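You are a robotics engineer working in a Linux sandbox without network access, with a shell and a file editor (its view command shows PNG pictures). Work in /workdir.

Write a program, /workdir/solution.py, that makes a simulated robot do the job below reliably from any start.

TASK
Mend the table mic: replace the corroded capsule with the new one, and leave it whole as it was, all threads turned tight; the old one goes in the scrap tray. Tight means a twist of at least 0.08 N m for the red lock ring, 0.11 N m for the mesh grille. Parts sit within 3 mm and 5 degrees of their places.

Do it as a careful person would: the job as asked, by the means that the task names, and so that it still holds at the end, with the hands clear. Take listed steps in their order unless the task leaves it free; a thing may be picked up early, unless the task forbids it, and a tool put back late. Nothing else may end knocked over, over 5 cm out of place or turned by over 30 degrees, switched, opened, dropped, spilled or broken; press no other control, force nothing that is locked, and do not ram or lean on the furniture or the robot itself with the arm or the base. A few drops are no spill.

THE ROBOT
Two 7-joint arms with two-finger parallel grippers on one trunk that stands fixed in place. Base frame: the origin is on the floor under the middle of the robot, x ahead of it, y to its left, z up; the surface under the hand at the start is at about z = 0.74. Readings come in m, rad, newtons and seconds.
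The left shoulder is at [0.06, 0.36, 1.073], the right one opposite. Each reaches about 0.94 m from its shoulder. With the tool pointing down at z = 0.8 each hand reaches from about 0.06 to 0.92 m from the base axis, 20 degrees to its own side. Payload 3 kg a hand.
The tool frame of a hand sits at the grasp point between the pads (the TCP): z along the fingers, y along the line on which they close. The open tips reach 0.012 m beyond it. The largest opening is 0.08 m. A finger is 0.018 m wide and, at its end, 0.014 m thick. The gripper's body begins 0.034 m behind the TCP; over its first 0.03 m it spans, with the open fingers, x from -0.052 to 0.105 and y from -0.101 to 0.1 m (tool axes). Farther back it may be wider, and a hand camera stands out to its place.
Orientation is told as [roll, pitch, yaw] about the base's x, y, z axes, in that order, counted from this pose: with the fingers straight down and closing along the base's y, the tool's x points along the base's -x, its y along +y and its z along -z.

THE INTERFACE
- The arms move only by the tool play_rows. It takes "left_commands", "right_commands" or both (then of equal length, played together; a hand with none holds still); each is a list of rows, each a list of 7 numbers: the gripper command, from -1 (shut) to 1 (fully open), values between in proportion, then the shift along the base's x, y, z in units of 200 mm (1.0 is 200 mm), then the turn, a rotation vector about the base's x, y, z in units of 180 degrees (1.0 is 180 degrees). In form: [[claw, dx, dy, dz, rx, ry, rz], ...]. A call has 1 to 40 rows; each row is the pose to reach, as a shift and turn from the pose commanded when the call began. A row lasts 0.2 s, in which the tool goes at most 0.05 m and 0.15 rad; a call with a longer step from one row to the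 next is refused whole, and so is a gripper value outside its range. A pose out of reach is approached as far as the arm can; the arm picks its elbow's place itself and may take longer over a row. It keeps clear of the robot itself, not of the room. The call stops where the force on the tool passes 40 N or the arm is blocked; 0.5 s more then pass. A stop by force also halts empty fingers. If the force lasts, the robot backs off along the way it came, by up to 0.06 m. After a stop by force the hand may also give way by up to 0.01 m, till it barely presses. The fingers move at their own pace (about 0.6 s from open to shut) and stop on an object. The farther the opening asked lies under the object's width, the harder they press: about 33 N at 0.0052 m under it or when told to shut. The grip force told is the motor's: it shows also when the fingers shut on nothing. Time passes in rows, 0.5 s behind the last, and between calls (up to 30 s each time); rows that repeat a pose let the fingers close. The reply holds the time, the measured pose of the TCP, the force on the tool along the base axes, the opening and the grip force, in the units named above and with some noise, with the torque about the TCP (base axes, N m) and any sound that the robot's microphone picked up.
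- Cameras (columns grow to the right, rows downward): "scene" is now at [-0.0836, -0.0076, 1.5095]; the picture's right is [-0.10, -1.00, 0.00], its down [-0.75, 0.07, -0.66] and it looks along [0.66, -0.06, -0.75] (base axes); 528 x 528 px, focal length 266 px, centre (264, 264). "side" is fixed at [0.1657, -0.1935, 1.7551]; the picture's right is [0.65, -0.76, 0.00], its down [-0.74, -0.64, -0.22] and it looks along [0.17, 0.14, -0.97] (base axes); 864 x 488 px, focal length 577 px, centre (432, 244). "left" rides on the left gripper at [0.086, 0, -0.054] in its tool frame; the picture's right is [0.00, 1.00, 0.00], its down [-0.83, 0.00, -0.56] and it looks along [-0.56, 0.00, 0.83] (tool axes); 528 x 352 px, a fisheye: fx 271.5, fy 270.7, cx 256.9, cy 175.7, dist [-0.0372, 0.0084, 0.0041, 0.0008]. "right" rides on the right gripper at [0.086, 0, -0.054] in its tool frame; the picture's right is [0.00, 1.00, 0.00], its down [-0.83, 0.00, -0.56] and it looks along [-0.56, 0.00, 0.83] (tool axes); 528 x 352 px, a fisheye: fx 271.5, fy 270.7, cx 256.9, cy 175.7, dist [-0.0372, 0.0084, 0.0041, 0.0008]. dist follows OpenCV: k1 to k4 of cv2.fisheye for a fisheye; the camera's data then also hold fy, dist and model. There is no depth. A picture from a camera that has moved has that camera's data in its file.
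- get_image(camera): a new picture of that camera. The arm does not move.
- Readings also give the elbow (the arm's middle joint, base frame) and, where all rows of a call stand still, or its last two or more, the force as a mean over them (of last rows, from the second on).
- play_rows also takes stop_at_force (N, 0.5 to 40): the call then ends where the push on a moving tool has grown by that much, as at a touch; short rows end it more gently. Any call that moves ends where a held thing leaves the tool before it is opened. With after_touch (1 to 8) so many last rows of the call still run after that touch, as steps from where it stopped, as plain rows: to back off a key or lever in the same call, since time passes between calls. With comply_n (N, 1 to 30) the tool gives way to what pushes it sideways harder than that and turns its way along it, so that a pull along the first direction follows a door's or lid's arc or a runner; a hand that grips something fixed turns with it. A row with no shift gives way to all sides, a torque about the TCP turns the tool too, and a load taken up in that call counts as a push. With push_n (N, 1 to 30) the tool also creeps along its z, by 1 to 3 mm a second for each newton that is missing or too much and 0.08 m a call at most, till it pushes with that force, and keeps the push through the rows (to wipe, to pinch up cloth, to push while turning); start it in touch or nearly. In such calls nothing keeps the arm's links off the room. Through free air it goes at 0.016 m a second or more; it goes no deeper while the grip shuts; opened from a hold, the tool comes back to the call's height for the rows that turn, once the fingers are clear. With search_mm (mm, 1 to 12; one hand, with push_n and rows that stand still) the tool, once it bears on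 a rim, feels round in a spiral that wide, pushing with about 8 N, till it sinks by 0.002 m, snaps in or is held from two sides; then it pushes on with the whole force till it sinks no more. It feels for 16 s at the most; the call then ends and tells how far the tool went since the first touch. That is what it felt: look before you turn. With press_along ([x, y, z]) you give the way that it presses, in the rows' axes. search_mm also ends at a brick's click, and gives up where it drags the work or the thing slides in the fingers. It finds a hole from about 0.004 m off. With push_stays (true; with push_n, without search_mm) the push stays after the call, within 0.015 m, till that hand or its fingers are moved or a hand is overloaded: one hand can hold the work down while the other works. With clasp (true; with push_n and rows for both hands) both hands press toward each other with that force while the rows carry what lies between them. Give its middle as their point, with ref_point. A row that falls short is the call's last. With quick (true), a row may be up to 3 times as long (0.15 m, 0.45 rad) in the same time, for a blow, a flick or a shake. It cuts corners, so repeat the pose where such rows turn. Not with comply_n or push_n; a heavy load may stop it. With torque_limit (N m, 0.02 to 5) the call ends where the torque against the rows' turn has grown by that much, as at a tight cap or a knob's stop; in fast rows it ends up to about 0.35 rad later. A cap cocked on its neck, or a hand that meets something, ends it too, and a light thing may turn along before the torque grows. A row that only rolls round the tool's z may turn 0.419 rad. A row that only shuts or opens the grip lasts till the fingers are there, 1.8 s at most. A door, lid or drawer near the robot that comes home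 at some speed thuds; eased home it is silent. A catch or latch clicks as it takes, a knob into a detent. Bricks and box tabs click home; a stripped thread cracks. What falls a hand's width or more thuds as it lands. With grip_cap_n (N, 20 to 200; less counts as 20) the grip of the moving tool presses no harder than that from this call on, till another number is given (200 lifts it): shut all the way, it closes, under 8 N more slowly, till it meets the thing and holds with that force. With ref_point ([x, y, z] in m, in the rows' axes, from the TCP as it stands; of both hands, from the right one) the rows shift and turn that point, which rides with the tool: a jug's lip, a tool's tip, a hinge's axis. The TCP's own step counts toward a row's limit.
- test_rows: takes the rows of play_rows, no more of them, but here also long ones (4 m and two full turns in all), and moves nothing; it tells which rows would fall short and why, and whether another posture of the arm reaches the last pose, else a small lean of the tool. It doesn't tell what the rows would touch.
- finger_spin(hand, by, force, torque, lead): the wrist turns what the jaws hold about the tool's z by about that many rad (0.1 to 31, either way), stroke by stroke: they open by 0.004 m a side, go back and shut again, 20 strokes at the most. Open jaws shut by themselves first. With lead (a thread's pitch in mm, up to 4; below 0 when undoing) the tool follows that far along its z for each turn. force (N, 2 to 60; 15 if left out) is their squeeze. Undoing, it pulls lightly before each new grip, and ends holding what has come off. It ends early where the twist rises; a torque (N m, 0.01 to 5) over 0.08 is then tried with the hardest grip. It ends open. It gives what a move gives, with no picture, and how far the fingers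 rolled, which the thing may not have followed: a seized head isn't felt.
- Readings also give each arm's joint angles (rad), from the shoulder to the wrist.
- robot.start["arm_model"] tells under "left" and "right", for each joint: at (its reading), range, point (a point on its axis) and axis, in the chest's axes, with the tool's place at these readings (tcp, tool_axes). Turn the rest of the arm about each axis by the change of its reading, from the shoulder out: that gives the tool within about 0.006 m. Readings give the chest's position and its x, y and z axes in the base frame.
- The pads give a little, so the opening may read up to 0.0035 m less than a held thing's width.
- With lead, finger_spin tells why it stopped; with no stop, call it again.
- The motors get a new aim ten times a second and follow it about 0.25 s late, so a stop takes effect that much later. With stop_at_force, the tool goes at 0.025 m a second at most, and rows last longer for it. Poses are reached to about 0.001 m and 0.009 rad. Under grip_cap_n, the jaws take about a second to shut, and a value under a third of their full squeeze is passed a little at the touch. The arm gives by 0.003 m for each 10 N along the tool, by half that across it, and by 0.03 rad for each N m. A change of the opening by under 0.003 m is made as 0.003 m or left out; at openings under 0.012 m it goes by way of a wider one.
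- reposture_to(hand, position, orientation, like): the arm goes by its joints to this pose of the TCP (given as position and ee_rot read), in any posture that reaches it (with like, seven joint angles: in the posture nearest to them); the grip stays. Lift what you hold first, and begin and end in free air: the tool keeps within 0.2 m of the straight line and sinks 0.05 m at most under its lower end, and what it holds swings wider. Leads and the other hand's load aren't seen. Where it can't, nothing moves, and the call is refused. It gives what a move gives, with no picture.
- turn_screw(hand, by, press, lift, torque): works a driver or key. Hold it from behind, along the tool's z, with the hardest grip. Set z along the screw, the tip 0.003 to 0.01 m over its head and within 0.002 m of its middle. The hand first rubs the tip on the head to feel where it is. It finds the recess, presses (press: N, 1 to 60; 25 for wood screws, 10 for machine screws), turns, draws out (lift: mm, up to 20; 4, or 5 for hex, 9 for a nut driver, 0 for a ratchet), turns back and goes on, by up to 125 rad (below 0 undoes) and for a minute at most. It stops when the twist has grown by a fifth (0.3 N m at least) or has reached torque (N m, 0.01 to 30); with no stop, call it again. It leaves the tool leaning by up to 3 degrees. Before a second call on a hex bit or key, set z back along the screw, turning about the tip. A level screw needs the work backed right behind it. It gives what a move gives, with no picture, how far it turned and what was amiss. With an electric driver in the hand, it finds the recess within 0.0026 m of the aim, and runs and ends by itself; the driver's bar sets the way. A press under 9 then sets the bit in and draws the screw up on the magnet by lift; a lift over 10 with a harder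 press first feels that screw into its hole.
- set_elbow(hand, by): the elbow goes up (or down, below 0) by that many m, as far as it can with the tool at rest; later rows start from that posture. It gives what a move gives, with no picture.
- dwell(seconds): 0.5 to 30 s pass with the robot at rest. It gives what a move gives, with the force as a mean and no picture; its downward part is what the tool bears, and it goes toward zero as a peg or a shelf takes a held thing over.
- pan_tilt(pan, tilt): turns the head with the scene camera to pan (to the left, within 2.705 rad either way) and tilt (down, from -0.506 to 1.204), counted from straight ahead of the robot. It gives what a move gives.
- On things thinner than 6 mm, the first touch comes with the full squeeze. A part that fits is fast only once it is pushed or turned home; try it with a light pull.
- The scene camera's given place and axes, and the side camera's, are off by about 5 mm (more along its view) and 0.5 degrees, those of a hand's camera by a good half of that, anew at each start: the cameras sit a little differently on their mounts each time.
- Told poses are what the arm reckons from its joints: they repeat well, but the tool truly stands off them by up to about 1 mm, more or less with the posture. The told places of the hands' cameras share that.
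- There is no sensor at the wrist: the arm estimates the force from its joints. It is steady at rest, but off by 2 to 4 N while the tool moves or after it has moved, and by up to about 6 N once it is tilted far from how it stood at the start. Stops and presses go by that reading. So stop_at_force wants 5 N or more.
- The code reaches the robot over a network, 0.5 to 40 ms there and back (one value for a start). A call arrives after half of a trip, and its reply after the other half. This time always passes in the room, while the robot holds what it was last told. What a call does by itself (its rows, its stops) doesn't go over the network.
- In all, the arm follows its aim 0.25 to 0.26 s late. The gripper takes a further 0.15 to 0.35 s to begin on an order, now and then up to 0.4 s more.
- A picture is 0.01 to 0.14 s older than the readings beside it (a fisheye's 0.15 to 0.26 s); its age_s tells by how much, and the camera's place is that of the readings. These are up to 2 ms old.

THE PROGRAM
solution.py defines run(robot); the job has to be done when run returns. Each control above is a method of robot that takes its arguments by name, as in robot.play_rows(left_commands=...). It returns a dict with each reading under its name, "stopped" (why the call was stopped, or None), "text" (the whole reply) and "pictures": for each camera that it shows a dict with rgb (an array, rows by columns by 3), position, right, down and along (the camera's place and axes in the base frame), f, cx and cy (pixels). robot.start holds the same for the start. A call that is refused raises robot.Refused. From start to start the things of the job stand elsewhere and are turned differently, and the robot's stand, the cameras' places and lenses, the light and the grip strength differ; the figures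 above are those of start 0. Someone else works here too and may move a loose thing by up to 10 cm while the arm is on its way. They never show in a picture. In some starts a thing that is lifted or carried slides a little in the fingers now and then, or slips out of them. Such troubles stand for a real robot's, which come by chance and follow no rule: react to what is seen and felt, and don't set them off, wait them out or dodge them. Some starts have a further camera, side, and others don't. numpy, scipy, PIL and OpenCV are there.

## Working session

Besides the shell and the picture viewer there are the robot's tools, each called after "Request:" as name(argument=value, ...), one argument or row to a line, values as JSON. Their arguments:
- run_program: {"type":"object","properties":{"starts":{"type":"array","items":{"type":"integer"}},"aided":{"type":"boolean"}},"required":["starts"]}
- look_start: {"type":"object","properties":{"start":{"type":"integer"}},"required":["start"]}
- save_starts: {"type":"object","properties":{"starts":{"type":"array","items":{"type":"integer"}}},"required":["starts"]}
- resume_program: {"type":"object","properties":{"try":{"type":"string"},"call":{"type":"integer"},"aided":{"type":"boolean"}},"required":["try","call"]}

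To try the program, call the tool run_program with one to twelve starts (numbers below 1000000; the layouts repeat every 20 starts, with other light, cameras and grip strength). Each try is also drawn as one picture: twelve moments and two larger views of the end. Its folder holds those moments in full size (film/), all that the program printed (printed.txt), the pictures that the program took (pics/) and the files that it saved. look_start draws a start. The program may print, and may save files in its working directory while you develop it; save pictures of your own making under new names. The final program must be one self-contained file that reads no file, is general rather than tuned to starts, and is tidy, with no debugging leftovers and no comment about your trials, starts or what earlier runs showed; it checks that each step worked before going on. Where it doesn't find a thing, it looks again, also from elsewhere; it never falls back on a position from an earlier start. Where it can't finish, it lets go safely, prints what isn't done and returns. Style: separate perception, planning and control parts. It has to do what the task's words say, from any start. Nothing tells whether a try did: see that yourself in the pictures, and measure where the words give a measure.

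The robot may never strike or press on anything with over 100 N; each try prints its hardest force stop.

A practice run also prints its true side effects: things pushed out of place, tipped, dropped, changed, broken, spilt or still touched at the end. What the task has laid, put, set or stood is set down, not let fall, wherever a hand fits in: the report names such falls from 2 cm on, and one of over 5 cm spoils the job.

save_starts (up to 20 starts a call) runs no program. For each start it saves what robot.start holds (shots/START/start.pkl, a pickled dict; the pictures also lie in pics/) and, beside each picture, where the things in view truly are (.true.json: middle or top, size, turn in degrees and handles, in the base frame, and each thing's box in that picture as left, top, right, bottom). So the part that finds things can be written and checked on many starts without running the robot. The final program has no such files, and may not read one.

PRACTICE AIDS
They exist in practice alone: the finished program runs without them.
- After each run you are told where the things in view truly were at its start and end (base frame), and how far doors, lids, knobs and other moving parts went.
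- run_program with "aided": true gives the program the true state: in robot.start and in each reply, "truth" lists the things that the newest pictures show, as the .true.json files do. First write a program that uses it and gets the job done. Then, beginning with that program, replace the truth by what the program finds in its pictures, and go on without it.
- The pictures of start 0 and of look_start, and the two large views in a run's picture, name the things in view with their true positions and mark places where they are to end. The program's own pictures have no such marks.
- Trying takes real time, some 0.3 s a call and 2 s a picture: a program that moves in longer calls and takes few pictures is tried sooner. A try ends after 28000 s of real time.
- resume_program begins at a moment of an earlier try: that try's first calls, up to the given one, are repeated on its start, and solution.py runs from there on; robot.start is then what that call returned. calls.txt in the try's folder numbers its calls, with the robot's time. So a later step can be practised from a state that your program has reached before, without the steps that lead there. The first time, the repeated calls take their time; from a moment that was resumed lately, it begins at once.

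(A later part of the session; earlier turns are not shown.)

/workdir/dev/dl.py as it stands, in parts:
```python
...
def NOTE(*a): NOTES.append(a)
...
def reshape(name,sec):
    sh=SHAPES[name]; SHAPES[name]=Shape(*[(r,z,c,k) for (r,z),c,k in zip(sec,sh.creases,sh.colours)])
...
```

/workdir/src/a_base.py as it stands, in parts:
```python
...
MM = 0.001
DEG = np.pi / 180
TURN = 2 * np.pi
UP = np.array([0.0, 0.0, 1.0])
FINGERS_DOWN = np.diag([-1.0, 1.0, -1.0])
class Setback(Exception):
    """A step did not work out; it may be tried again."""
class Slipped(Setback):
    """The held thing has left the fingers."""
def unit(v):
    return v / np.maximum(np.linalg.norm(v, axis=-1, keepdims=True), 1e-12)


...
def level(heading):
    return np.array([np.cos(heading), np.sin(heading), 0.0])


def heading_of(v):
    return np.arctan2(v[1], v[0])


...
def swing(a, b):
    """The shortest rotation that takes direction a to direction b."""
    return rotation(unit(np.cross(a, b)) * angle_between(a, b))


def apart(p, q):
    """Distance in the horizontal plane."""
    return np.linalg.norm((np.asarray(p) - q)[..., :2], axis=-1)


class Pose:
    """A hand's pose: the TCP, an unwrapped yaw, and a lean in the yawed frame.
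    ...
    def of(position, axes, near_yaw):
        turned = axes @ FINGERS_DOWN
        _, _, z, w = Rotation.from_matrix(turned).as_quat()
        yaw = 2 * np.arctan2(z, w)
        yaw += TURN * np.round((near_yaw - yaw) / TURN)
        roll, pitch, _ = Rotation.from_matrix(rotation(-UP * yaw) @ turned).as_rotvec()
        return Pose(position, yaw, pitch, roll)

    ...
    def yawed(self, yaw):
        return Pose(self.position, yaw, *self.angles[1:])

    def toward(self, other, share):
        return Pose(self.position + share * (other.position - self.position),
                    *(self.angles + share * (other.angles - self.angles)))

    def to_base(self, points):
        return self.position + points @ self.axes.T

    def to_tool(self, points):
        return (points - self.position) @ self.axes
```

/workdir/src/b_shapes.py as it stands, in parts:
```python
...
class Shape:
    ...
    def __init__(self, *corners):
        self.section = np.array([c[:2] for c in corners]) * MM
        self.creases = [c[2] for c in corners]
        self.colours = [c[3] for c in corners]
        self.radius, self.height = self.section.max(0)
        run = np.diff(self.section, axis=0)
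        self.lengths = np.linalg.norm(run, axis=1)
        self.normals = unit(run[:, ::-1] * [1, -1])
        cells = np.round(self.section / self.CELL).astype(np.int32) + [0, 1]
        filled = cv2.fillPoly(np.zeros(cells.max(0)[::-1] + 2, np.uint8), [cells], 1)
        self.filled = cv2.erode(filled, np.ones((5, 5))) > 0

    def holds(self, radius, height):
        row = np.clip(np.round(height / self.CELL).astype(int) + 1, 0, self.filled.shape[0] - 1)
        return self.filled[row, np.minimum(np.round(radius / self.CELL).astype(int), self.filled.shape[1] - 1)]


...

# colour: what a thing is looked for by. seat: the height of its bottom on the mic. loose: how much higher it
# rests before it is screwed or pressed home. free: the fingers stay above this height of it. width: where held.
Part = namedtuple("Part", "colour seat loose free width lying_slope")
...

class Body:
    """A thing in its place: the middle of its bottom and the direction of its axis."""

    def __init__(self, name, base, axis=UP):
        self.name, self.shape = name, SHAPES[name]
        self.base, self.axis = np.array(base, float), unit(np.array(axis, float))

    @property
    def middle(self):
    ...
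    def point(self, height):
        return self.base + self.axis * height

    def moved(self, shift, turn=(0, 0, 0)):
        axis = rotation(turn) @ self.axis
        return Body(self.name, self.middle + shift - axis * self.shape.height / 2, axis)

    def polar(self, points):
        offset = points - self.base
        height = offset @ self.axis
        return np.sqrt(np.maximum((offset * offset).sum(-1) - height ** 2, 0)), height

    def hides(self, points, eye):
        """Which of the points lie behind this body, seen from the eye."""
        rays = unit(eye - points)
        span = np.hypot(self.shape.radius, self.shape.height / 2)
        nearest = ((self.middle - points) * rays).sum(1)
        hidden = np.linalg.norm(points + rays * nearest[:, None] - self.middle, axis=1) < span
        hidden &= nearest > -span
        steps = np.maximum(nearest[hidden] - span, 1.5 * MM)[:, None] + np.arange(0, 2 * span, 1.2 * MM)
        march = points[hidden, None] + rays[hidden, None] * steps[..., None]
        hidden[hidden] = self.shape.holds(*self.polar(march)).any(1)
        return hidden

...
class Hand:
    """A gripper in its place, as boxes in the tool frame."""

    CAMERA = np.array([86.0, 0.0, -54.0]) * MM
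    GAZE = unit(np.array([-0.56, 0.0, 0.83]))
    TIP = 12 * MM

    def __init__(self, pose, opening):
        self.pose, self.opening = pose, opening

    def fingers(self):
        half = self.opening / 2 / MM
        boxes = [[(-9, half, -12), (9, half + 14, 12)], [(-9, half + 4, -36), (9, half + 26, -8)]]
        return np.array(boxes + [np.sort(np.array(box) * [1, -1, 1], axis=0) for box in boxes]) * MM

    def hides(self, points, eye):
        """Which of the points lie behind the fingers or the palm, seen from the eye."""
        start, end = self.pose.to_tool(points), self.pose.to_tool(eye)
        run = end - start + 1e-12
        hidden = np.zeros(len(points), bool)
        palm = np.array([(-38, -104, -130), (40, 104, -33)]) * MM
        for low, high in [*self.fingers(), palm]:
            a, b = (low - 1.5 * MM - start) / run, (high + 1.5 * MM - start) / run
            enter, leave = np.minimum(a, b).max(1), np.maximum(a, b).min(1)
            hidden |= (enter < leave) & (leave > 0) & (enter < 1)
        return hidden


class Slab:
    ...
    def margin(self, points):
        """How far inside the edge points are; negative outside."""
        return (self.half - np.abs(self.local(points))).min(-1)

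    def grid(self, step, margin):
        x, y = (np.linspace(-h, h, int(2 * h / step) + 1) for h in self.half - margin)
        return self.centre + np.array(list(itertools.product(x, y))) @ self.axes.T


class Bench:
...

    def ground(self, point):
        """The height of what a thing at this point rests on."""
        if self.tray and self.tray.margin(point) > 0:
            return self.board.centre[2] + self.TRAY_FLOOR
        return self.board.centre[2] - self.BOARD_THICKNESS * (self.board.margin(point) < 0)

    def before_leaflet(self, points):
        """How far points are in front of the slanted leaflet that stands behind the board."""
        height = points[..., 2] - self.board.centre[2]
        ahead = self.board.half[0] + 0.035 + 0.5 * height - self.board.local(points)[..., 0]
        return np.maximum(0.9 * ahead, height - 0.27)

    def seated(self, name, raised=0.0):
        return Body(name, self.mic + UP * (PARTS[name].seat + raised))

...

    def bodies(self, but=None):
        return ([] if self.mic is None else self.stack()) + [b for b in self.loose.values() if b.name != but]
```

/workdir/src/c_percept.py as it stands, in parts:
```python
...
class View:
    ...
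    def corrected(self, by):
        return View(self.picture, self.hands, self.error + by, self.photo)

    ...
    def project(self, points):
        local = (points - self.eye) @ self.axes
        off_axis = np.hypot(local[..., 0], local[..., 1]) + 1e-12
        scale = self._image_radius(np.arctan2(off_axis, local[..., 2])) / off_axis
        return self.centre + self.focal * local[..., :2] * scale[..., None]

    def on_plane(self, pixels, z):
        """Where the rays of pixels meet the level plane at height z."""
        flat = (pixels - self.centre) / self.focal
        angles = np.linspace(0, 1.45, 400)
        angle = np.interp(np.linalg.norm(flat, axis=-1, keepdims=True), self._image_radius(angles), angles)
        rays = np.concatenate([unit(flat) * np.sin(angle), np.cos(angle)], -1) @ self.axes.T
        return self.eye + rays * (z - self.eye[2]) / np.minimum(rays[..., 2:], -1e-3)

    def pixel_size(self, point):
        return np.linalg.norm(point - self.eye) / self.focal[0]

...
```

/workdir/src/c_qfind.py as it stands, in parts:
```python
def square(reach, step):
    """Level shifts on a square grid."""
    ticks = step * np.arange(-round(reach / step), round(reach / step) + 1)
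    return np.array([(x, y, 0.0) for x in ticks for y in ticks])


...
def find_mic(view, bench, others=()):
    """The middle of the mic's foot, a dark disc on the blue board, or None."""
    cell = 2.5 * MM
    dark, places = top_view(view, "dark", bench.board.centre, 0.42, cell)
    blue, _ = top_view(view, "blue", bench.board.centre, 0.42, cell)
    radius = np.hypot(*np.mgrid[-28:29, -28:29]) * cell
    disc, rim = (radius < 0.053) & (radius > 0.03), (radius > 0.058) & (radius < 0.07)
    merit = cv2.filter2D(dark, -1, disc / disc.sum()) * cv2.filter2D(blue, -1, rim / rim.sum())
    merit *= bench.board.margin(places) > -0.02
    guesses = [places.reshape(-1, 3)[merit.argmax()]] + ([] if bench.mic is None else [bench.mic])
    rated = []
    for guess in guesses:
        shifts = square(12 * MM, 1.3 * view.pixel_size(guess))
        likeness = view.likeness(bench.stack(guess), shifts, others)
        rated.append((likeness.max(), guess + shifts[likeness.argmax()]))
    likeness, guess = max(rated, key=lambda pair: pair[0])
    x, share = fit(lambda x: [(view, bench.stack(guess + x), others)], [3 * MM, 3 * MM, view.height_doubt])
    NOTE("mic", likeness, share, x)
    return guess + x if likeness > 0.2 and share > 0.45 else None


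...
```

View /workdir/pics/m.png

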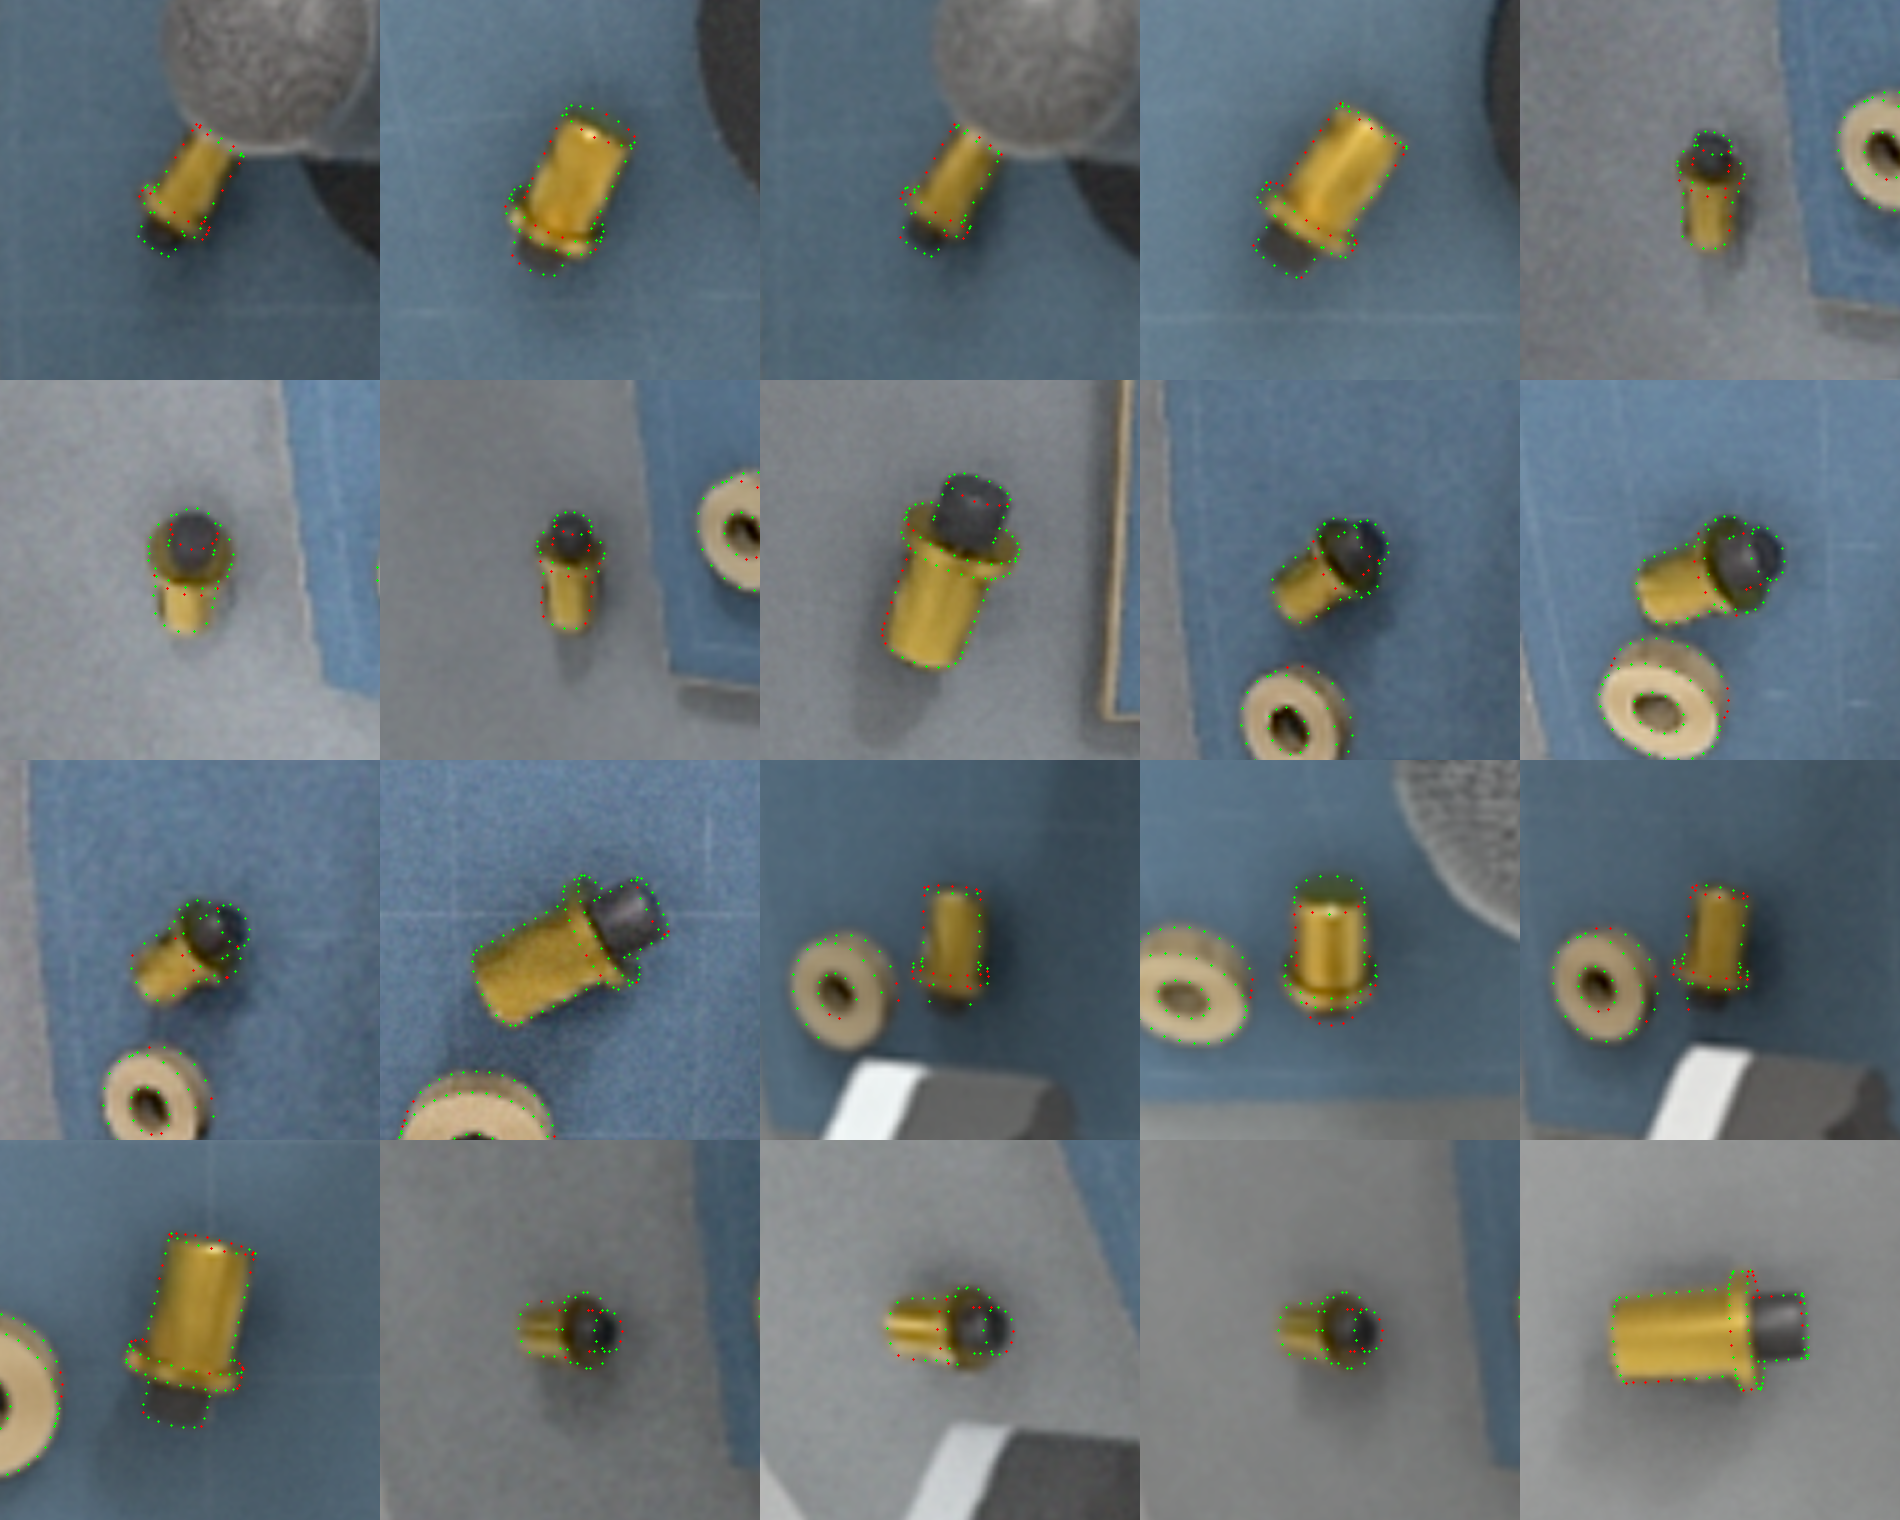

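```bash
cd /workdir/src; python3 - <<'EOF'
s=open('b_shapes.py').read()
a=s.index('# colour: what a thing'); b=s.index('class Body:')
s=s[:a]+'''Part = namedtuple("Part", [
    "colour",  # what it is looked for by
    "seat",  # the height of its bottom over the mic's foot when it is home
    "play",  # how much higher it rests before it is screwed or pressed home
    "entry",  # the height of its bottom at which the close fit begins
    "free",  # the fingers stay above this height of it
    "width",  # where it is held
    "slope",  # of its axis when it lies on its side
])
PARTS = {
    "grille": Part("grey", 84.7 * MM, 3 * MM, 94 * MM, 36 * MM, 43 * MM, 0),
    "foam": Part("gold", 109.3 * MM, 0, 129 * MM, 8 * MM, 32.5 * MM, 0),
    "ring": Part("red", 96 * MM, 3 * MM, 119 * MM, 2 * MM, 31.5 * MM, 0),
    "old capsule": Part("olive", 94.1 * MM, 1.3 * MM, 103.4 * MM, 14.5 * MM, 16.4 * MM, -7.6 * DEG),
    "new capsule": Part("gold", 94.1 * MM, 1.3 * MM, 103.4 * MM, 14.5 * MM, 16.4 * MM, -7.6 * DEG),
}
THREADED, THREAD_TURNS, THREAD_PITCH = ("grille", "ring"), 3, 1 * MM
ASSEMBLY = ["new capsule", "ring", "foam", "grille"]


'''+s[b:]
s=s.replace('''        self.filled = cv2.erode(filled, np.ones((5, 5))) > 0
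''','''        self.filled = cv2.erode(filled, np.ones((5, 5))) > 0
        circles = [a + (b - a) * share for a, b, length in zip(self.section, self.section[1:], self.lengths)
                   for share in np.arange(0, 1, 9 * MM / length)]
        self.cloud = np.array([r * level(angle) + UP * h for r, h in circles
                               for angle in np.arange(0, TURN, TURN / max(8, min(24, int(r / MM))))])
''')
s=s.replace('''    def polar(self, points):''','''    def in_tool(self, pose):
        return Body(self.name, pose.to_tool(self.base), self.axis @ pose.axes)

    def in_base(self, pose):
        return Body(self.name, pose.to_base(self.base), pose.axes @ self.axis)

    def cloud(self):
        return self.base + self.shape.cloud @ swing(UP, self.axis + 1e-9).T

    def distance(self, points):
        """From the points to the cylinder that encloses this body."""
        radius, height = self.polar(points)
        half = self.shape.height / 2
        return np.hypot(np.maximum(radius - self.shape.radius, 0), np.maximum(np.abs(height - half) - half, 0))

    def polar(self, points):''')
s=s.replace('''    TIP = 12 * MM
''','''    TIP, HALF_FINGER = 12 * MM, 9 * MM
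    BODY = np.array([[(-52, -101, -66), (105, 101, -34)], [(-56, -56, -280), (56, 56, -66)]]) * MM
    CORNERS = np.array(list(itertools.product((0, 1), repeat=3)))
''')
s=s.replace('''    def hides(self, points, eye):
        """Which of the points lie behind the fingers''','''    def boxes(self):
        return np.concatenate([self.fingers(), self.BODY])

    def corners(self):
        """The corners of each box, in the base frame."""
        boxes = self.boxes()
        return self.pose.to_base(boxes[:, :1] + self.CORNERS * (boxes[:, 1:] - boxes[:, :1]))

    def cloud(self):
        points = []
        for low, high in self.boxes():
            ticks = [np.linspace(a, b, int((b - a) / 0.025) + 2) for a, b in zip(low, high)]
            points.append(np.stack(np.meshgrid(*ticks), -1).reshape(-1, 3))
        return self.pose.to_base(np.vstack(points))

    def distances(self, points):
        """From each box to the nearest of the points."""
        local, boxes = self.pose.to_tool(points), self.boxes()
        gaps = np.maximum(np.maximum(boxes[:, :1] - local, local - boxes[:, 1:]), 0)
        return np.sqrt((gaps * gaps).sum(-1).min(-1))

    @staticmethod
    def extent(axes, direction):
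        """How far the fingertips reach from the TCP in a direction."""
        return Hand.TIP * max(axes[:, 2] @ direction, 0) + Hand.HALF_FINGER * abs(axes[:, 0] @ direction)

    @staticmethod
    def looking_at(target, distance, yaw, pitch):
        """The pose in which the camera has the target in the middle of its picture."""
        return Pose(target - Pose(target, yaw, pitch).axes @ (Hand.CAMERA + Hand.GAZE * distance), yaw, pitch)

    def hides(self, points, eye):
        """Which of the points lie behind the fingers''')
a=s.index('    def ground(self, point):'); b=s.index('    def before_leaflet')
s=s[:a]+'''    def ground(self, points, doubt=0.0):
        """The height of what things at these points rest on; within the doubt, the higher one."""
        height = self.board.centre[2] - self.BOARD_THICKNESS * (self.board.margin(points) < -doubt)
        if self.tray:
            height = height + self.TRAY_FLOOR * (self.tray.margin(points) > -doubt)
        return height

'''+s[b:]
s=s.replace('''    def bodies(self, but=None):''','''    def top(self):
        """The height of the mic with what is on it."""
        return max(body.point(body.shape.height)[2] for body in self.stack())

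    def tray_cloud(self):
        points = self.tray.grid(3 * MM, 0) if self.tray else np.zeros((0, 3))
        if self.tray:
            points = points[self.tray.margin(points) < 7 * MM][::2]
            points[:, 2] = self.board.centre[2] + self.TRAY_RIM
        return points

    def bodies(self, but=None):''')
open('b_shapes.py','w').write(s)

s=open('c_qfind.py').read()
s=s.replace('''    for guess in guesses:
        shifts = square(12 * MM, 1.3 * view.pixel_size(guess))
''','''    for guess, rise in itertools.product(guesses, (0,) if view.error.any() else np.arange(-15, 16, 5) * MM):
        guess = view.on_plane(view.project(guess), guess[2] + rise)
        shifts = square(12 * MM, 1.3 * view.pixel_size(guess))
''')
s+='''def height_on_mic(view, bench, name):
    """How far over its seat a part sits squarely on the mic, or None if it does not."""
    others = [body for body in bench.stack() if body.name != name]
    rises = np.arange(-2, 45, 0.5) * MM
    rated = [(view.likeness([bench.seated(name, group.mean())], np.outer(group - group.mean(), UP), others), group)
             for group in np.array_split(rises, 8)]
    likeness, rise = max((row.max(), group[row.argmax()]) for row, group in rated)
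    x, share = fit(lambda x: [(view, [bench.seated(name, rise).moved(x)], others)], [0.3 * MM, 0.3 * MM, 2 * MM])
    NOTE("on mic", name, likeness, share, (rise + x[2]) * 1000, x * 1000)
    return rise + x[2] if likeness > 0.22 and share > 0.5 else None


def mic_is_lifted(view, bench, lift, held):
    """Whether the mic's foot has come up along with the hand."""
    rises = np.arange(-1 * MM, lift + 2 * MM, 1 * MM)
    shifts = np.vstack([square(1.5 * MM, 0.75 * MM) + UP * rise for rise in rises])
    likeness = view.likeness([Body("mic", bench.mic)], shifts, [held])
    NOTE("lifted", likeness.max(), shifts[likeness.argmax()] * 1000)
    return shifts[likeness.argmax(), 2] > lift / 3


def calibrate(views, mics, bench):
    """From views of the mic, finds how a hand camera sits off its told place, and where the mic is.

    Returns None if the views do not agree.
    """
    system = np.vstack([np.hstack([np.eye(3), -view.axes]) for view in views])
    first = np.linalg.lstsq(system, np.concatenate(mics), rcond=None)[0]
    mic, error = first[:3], np.r_[first[3:], 0, 0, 0]
    wobble = [0.15 * MM if abs(view.hands[0].pose.angles[1]) < 5 * DEG else 0.4 * MM for view in views]

    def scene(x):
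        return [(view.corrected(error + x[:6] + np.r_[own, 0, 0, 0]), bench.stack(mic + x[6:9]), ())
                for view, own in zip(views, x[9:].reshape(-1, 3))]

    x, share = fit(scene, [3 * MM] * 3 + [0.3 * DEG] * 3 + [3 * MM] * 3 + list(np.repeat(wobble, 3)), (3, 2, 2, 1.5, 1.5))
    NOTE("calibration", (error + x[:6]) * 1000, mic + x[6:9], share, np.abs(x[9:]).max() * 1000)
    if share < 0.55 or np.abs(x[9:]).max() > 1.5 * MM or np.abs(system @ first - np.concatenate(mics)).max() > 5 * MM:
        return None
    return error + x[:6], mic + x[6:9]


def find_in_hand(views, pose, body, others):
    """Looks for a held part that may have slid and tipped between the pads; returns it and its likeness."""
    ticks = np.arange(-9, 9.1, 0.9) * MM
    slides = np.array([(x, 0, z) for x in ticks for z in ticks]) @ pose.axes.T
    rated = []
    for tip in np.arange(-28, 29, 4) * DEG:
        tipped = body.moved(np.zeros(3), pose.axes[:, 1] * tip)
        likeness = 1.0
        for view in views:
            shifts = (slides[:, None] + np.outer([-0.7, 0, 0.7], pose.axes[:, 1]) * MM).reshape(-1, 3)
            likeness = likeness * view.likeness([tipped], shifts, others).reshape(-1, 3).max(1) ** (1 / len(views))
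        likeness = likeness * (1 - 4 * np.linalg.norm(slides, axis=1) - 0.1 * abs(tip))
        rated.append((tipped.moved(slides[likeness.argmax()]), likeness.max()))
    return max(rated, key=lambda pair: pair[1])


def measure_mating(views, bench, pose, body):
    """Places a held part and the mic against each other, in the frame of the first view's hand.

    Returns the mic's place and the part, or None.
    """
    views = list(views)
    for i, view in enumerate(views):
        mic = find_mic(view, bench, [body])
        if mic is None:
            return None
        if i == 0:
            bench.mic = mic
        else:
            views[i] = view.corrected(np.r_[(bench.mic - mic) @ view.axes, 0, 0, 0])
    body, likeness = find_in_hand(views, pose, body, bench.stack())

    def placed(x):
        return bench.mic + x[:3], body.moved(x[3:6], np.r_[x[6:8], 0])

    def scene(x):
        mic, part = placed(x)
        stack, entries = bench.stack(mic), []
        for view, own in zip(views, x[8:].reshape(-1, 9)):
            view = view.corrected(own[:6])
            entries += [(view, stack, [part]), (view, [part.moved(view.axes @ own[6:])], stack)]
        return entries

    aside = [0.05 * MM, 0.2 * MM, 0.8 * MM]
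    sigma = [1.5 * MM] * 3 + [2 * MM] * 3 + [3 * DEG] * 2 + [0.01 * MM] * 3 + [0.1 * DEG] * 3 + aside
    sigma += ([1 * MM] * 3 + [0.2 * DEG] * 3 + aside) * (len(views) - 1)
    x, share = fit(scene, sigma, (2.5, 2, 1.5, 1.5))
    NOTE("mating", likeness, share, "mic", x[:3] * 1000, "part", x[3:8] * 1000, "aside", x[8:].reshape(-1, 9)[:, 6:].ravel() * 1000)
    DRAW(scene(x))
    return placed(x) if likeness > 0.15 and share > 0.45 else None


'''
open('c_qfind.py','w').write(s)
EOF
cat > d_control.py <<'EOF'
# ======================================================================================
# Control
# ======================================================================================

class Arm:
    """One arm: turns poses into rows and keeps track of what it was told and what it reads."""

    MAX_ROWS = 40
    WIDEST = 0.08

    def __init__(self, robot, side):
        self.robot, self.side = robot, side
        self.sign = 1 if side == "left" else -1
        self.reply = robot.start
        model = robot.start["arm_model"][side]
        chest = np.array(robot.start["chest axes"]).T
        self.shoulder = robot.start["chest position"] + chest @ model["point"][0]
        self.roll_range = np.sort(self.sign * np.array(model["range"][6]))
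        self.home = Pose(self.shoulder + [0.36, self.sign * 0.15, 0.02], 0.0)
        self.camera_error = np.zeros(6)
        self.opening = self.WIDEST
        self.held, self.held_width = None, 0.0
        position = np.array(self.read("position"))
        self.aim = Pose(position, heading_of(position - self.shoulder) + self.sign * self.read("joint angles")[6])
        self.aim = self.pose

    def read(self, name):
        return self.reply[f"{self.side}_{name}"]

    @property
    def pose(self):
        axes = Rotation.from_euler("xyz", self.read("ee_rot")).as_matrix() @ FINGERS_DOWN
        return Pose.of(self.read("position"), axes, self.aim.yaw)

    @property
    def hand(self):
        return Hand(self.pose, self.read("width"))

    @property
    def load(self):
        return self.held.in_base(self.pose)

    def yaw_range(self, position, margin):
        """The yaws that the wrist allows at a position."""
        return heading_of(position - self.shoulder) + self.roll_range + [margin, -margin]

    def heard(self, sound):
        return any(line.startswith("heard") and sound in line for line in self.reply["text"].splitlines())

    def _rows(self, path):
        rows, last = [], np.zeros(3)
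        for pose, opening in path:
            turn = Rotation.from_matrix(pose.axes @ self.aim.axes.T).as_rotvec()
            last = min((turn + k * TURN * unit(turn) for k in (0, -1, 1)), key=lambda t: np.linalg.norm(t - last))
            row = 2 * opening / self.WIDEST - 1, *(pose.position - self.aim.position) / 0.2, *last / np.pi
            rows.append([float(value) for value in row])
        return {f"{self.side}_commands": rows}

    def _steady(self, poses):
        return [(pose, self.opening) for pose in poses]

    def _play(self, path, **options):
        """Plays rows of (pose, opening); returns why they were stopped, or None."""
        for first in range(0, len(path), self.MAX_ROWS):
            piece = path[first:first + self.MAX_ROWS]
            self.reply = self.robot.play_rows(**self._rows(piece), **options)
            stopped, short = self.reply["stopped"], "out of reach" in self.reply["text"]
            self.aim, self.opening = piece[-1]
            if stopped or short or "push_n" in options:
                axes = self.pose.axes
                self.aim = min((pose for pose, _ in piece), key=lambda pose: np.linalg.norm(pose.axes - axes))
                self.aim = self.pose
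            if self.held and self.read("width") < min(self.held_width, PARTS[self.held.name].width) - 7 * MM:
                name, self.held = self.held.name, None
                raise Slipped(name)
            if short:
                raise Setback(f"the {self.side} hand fell short of a pose")
            if stopped:
                return stopped
        return None

    def reaches(self, poses):
        path = self._steady(between([self.aim, *poses], 0.25, 0.6))
        try:
            return len(path) <= self.MAX_ROWS and "short" not in self.robot.test_rows(**self._rows(path))["text"]
        except self.robot.Refused:
            return False

    def go(self, *poses, step=0.04, rest=0, learn=0.3):
        """Moves through free air and rests for some rows; learns a share of how far it ends off its aim."""
        path = []
        for start, end in zip([self.aim, *poses], poses):
            path += path[-1:] + between([start, end], step, 0.14)
        stopped = self._play(self._steady(path + path[-1:] * rest))
        if stopped:
            raise Setback(f"the {self.side} hand was {stopped}")
        self.aim = self.aim.toward(self.pose, learn)

    def settle(self, goal):
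        """Comes to rest at a nearby pose as exactly as the readings allow."""
        for _ in range(4):
            self.go(goal, step=0.008, rest=2, learn=0.7)
            pose = self.pose
            if apart(pose.position, goal.position) < 0.2 * MM and np.abs(pose.angles - goal.angles).max() < 0.3 * DEG:
                return

    def feel(self, goal, force=7.0, step=5 * MM):
        """Moves until it meets something; returns whether it did."""
        return bool(self._play(self._steady(between([self.aim, goal], step, 0.05)), stop_at_force=force))

    def press(self, force, rows):
        self._play(self._steady([self.aim] * rows), push_n=force)

    def set_opening(self, opening):
        """Opens or shuts the fingers, and lets go of what they held; returns the width reached."""
        self.held = None
        self._play([(self.aim, min(opening, self.WIDEST))])
        return self.read("width")

    def regrip(self, pose, opening):
        """Opens, rolls to a pose on the same upright axis and shuts there; returns the width reached."""
        start = pose.yawed(self.aim.yaw)
        path = [self.aim, *between([self.aim, start], 5 * MM, 0.05), *between([start, pose], 1, 0.41), pose]
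        if self._play([(p, opening) for p in path] + [(pose, 0.0)]):
            raise Setback(f"the {self.side} hand met something while it rolled back")
        return self.read("width")

    def twist(self, pose, rate, **options):
        """Rolls to a pose on the same upright axis by rate a row; returns whether it was stopped."""
        start = pose.yawed(self.aim.yaw)
        path = between([self.aim, start], 5 * MM, 0.05) + between([start, pose], 1, rate)
        return bool(self._play(self._steady(path), **options))

    def torque(self):
        """The twist on the resting hand about the upright, as a mean of some readings."""
        readings = []
        for _ in range(3):
            self._play(self._steady([self.aim]))
            readings.append(self.read("wrist_torque")[2])
        return np.mean(readings)

    def picture(self):
        return self.robot.get_image(camera=self.side)["pictures"][self.side]


EOF
cat >> a_base.py <<'EOF'
def between(poses, step, turn):
    """Poses that lead from the first through the others, no farther apart than a step and a turn."""
    path = []
    for start, end in zip(poses, poses[1:]):
        count = int(np.ceil(max(np.linalg.norm(end.position - start.position) / step,
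                                np.linalg.norm(end.angles - start.angles) / turn, 1e-6)))
        path += [start.toward(end, (i + 1) / count) for i in range(count)]
    return path


def carrying(held, base, yaw, axis=UP):
    """The pose in which a part, given in the tool frame, has its bottom at base and its axis as asked."""
    roll, pitch, _ = Rotation.from_matrix(swing(FINGERS_DOWN @ held.axis, axis)).as_rotvec()
    return Pose(base - Pose(base, yaw, pitch, roll).axes @ held.base, yaw, pitch, roll)


EOF
sed -i 's/^def carrying(held, base, yaw, axis=UP):/def carrying(held, base, yaw):/; s/has its bottom at base and its axis as asked/stands upright with its bottom at base/; s/swing(FINGERS_DOWN @ held.axis, axis)/swing(FINGERS_DOWN @ held.axis, UP)/' a_base.py
```

```text
(no output)
```

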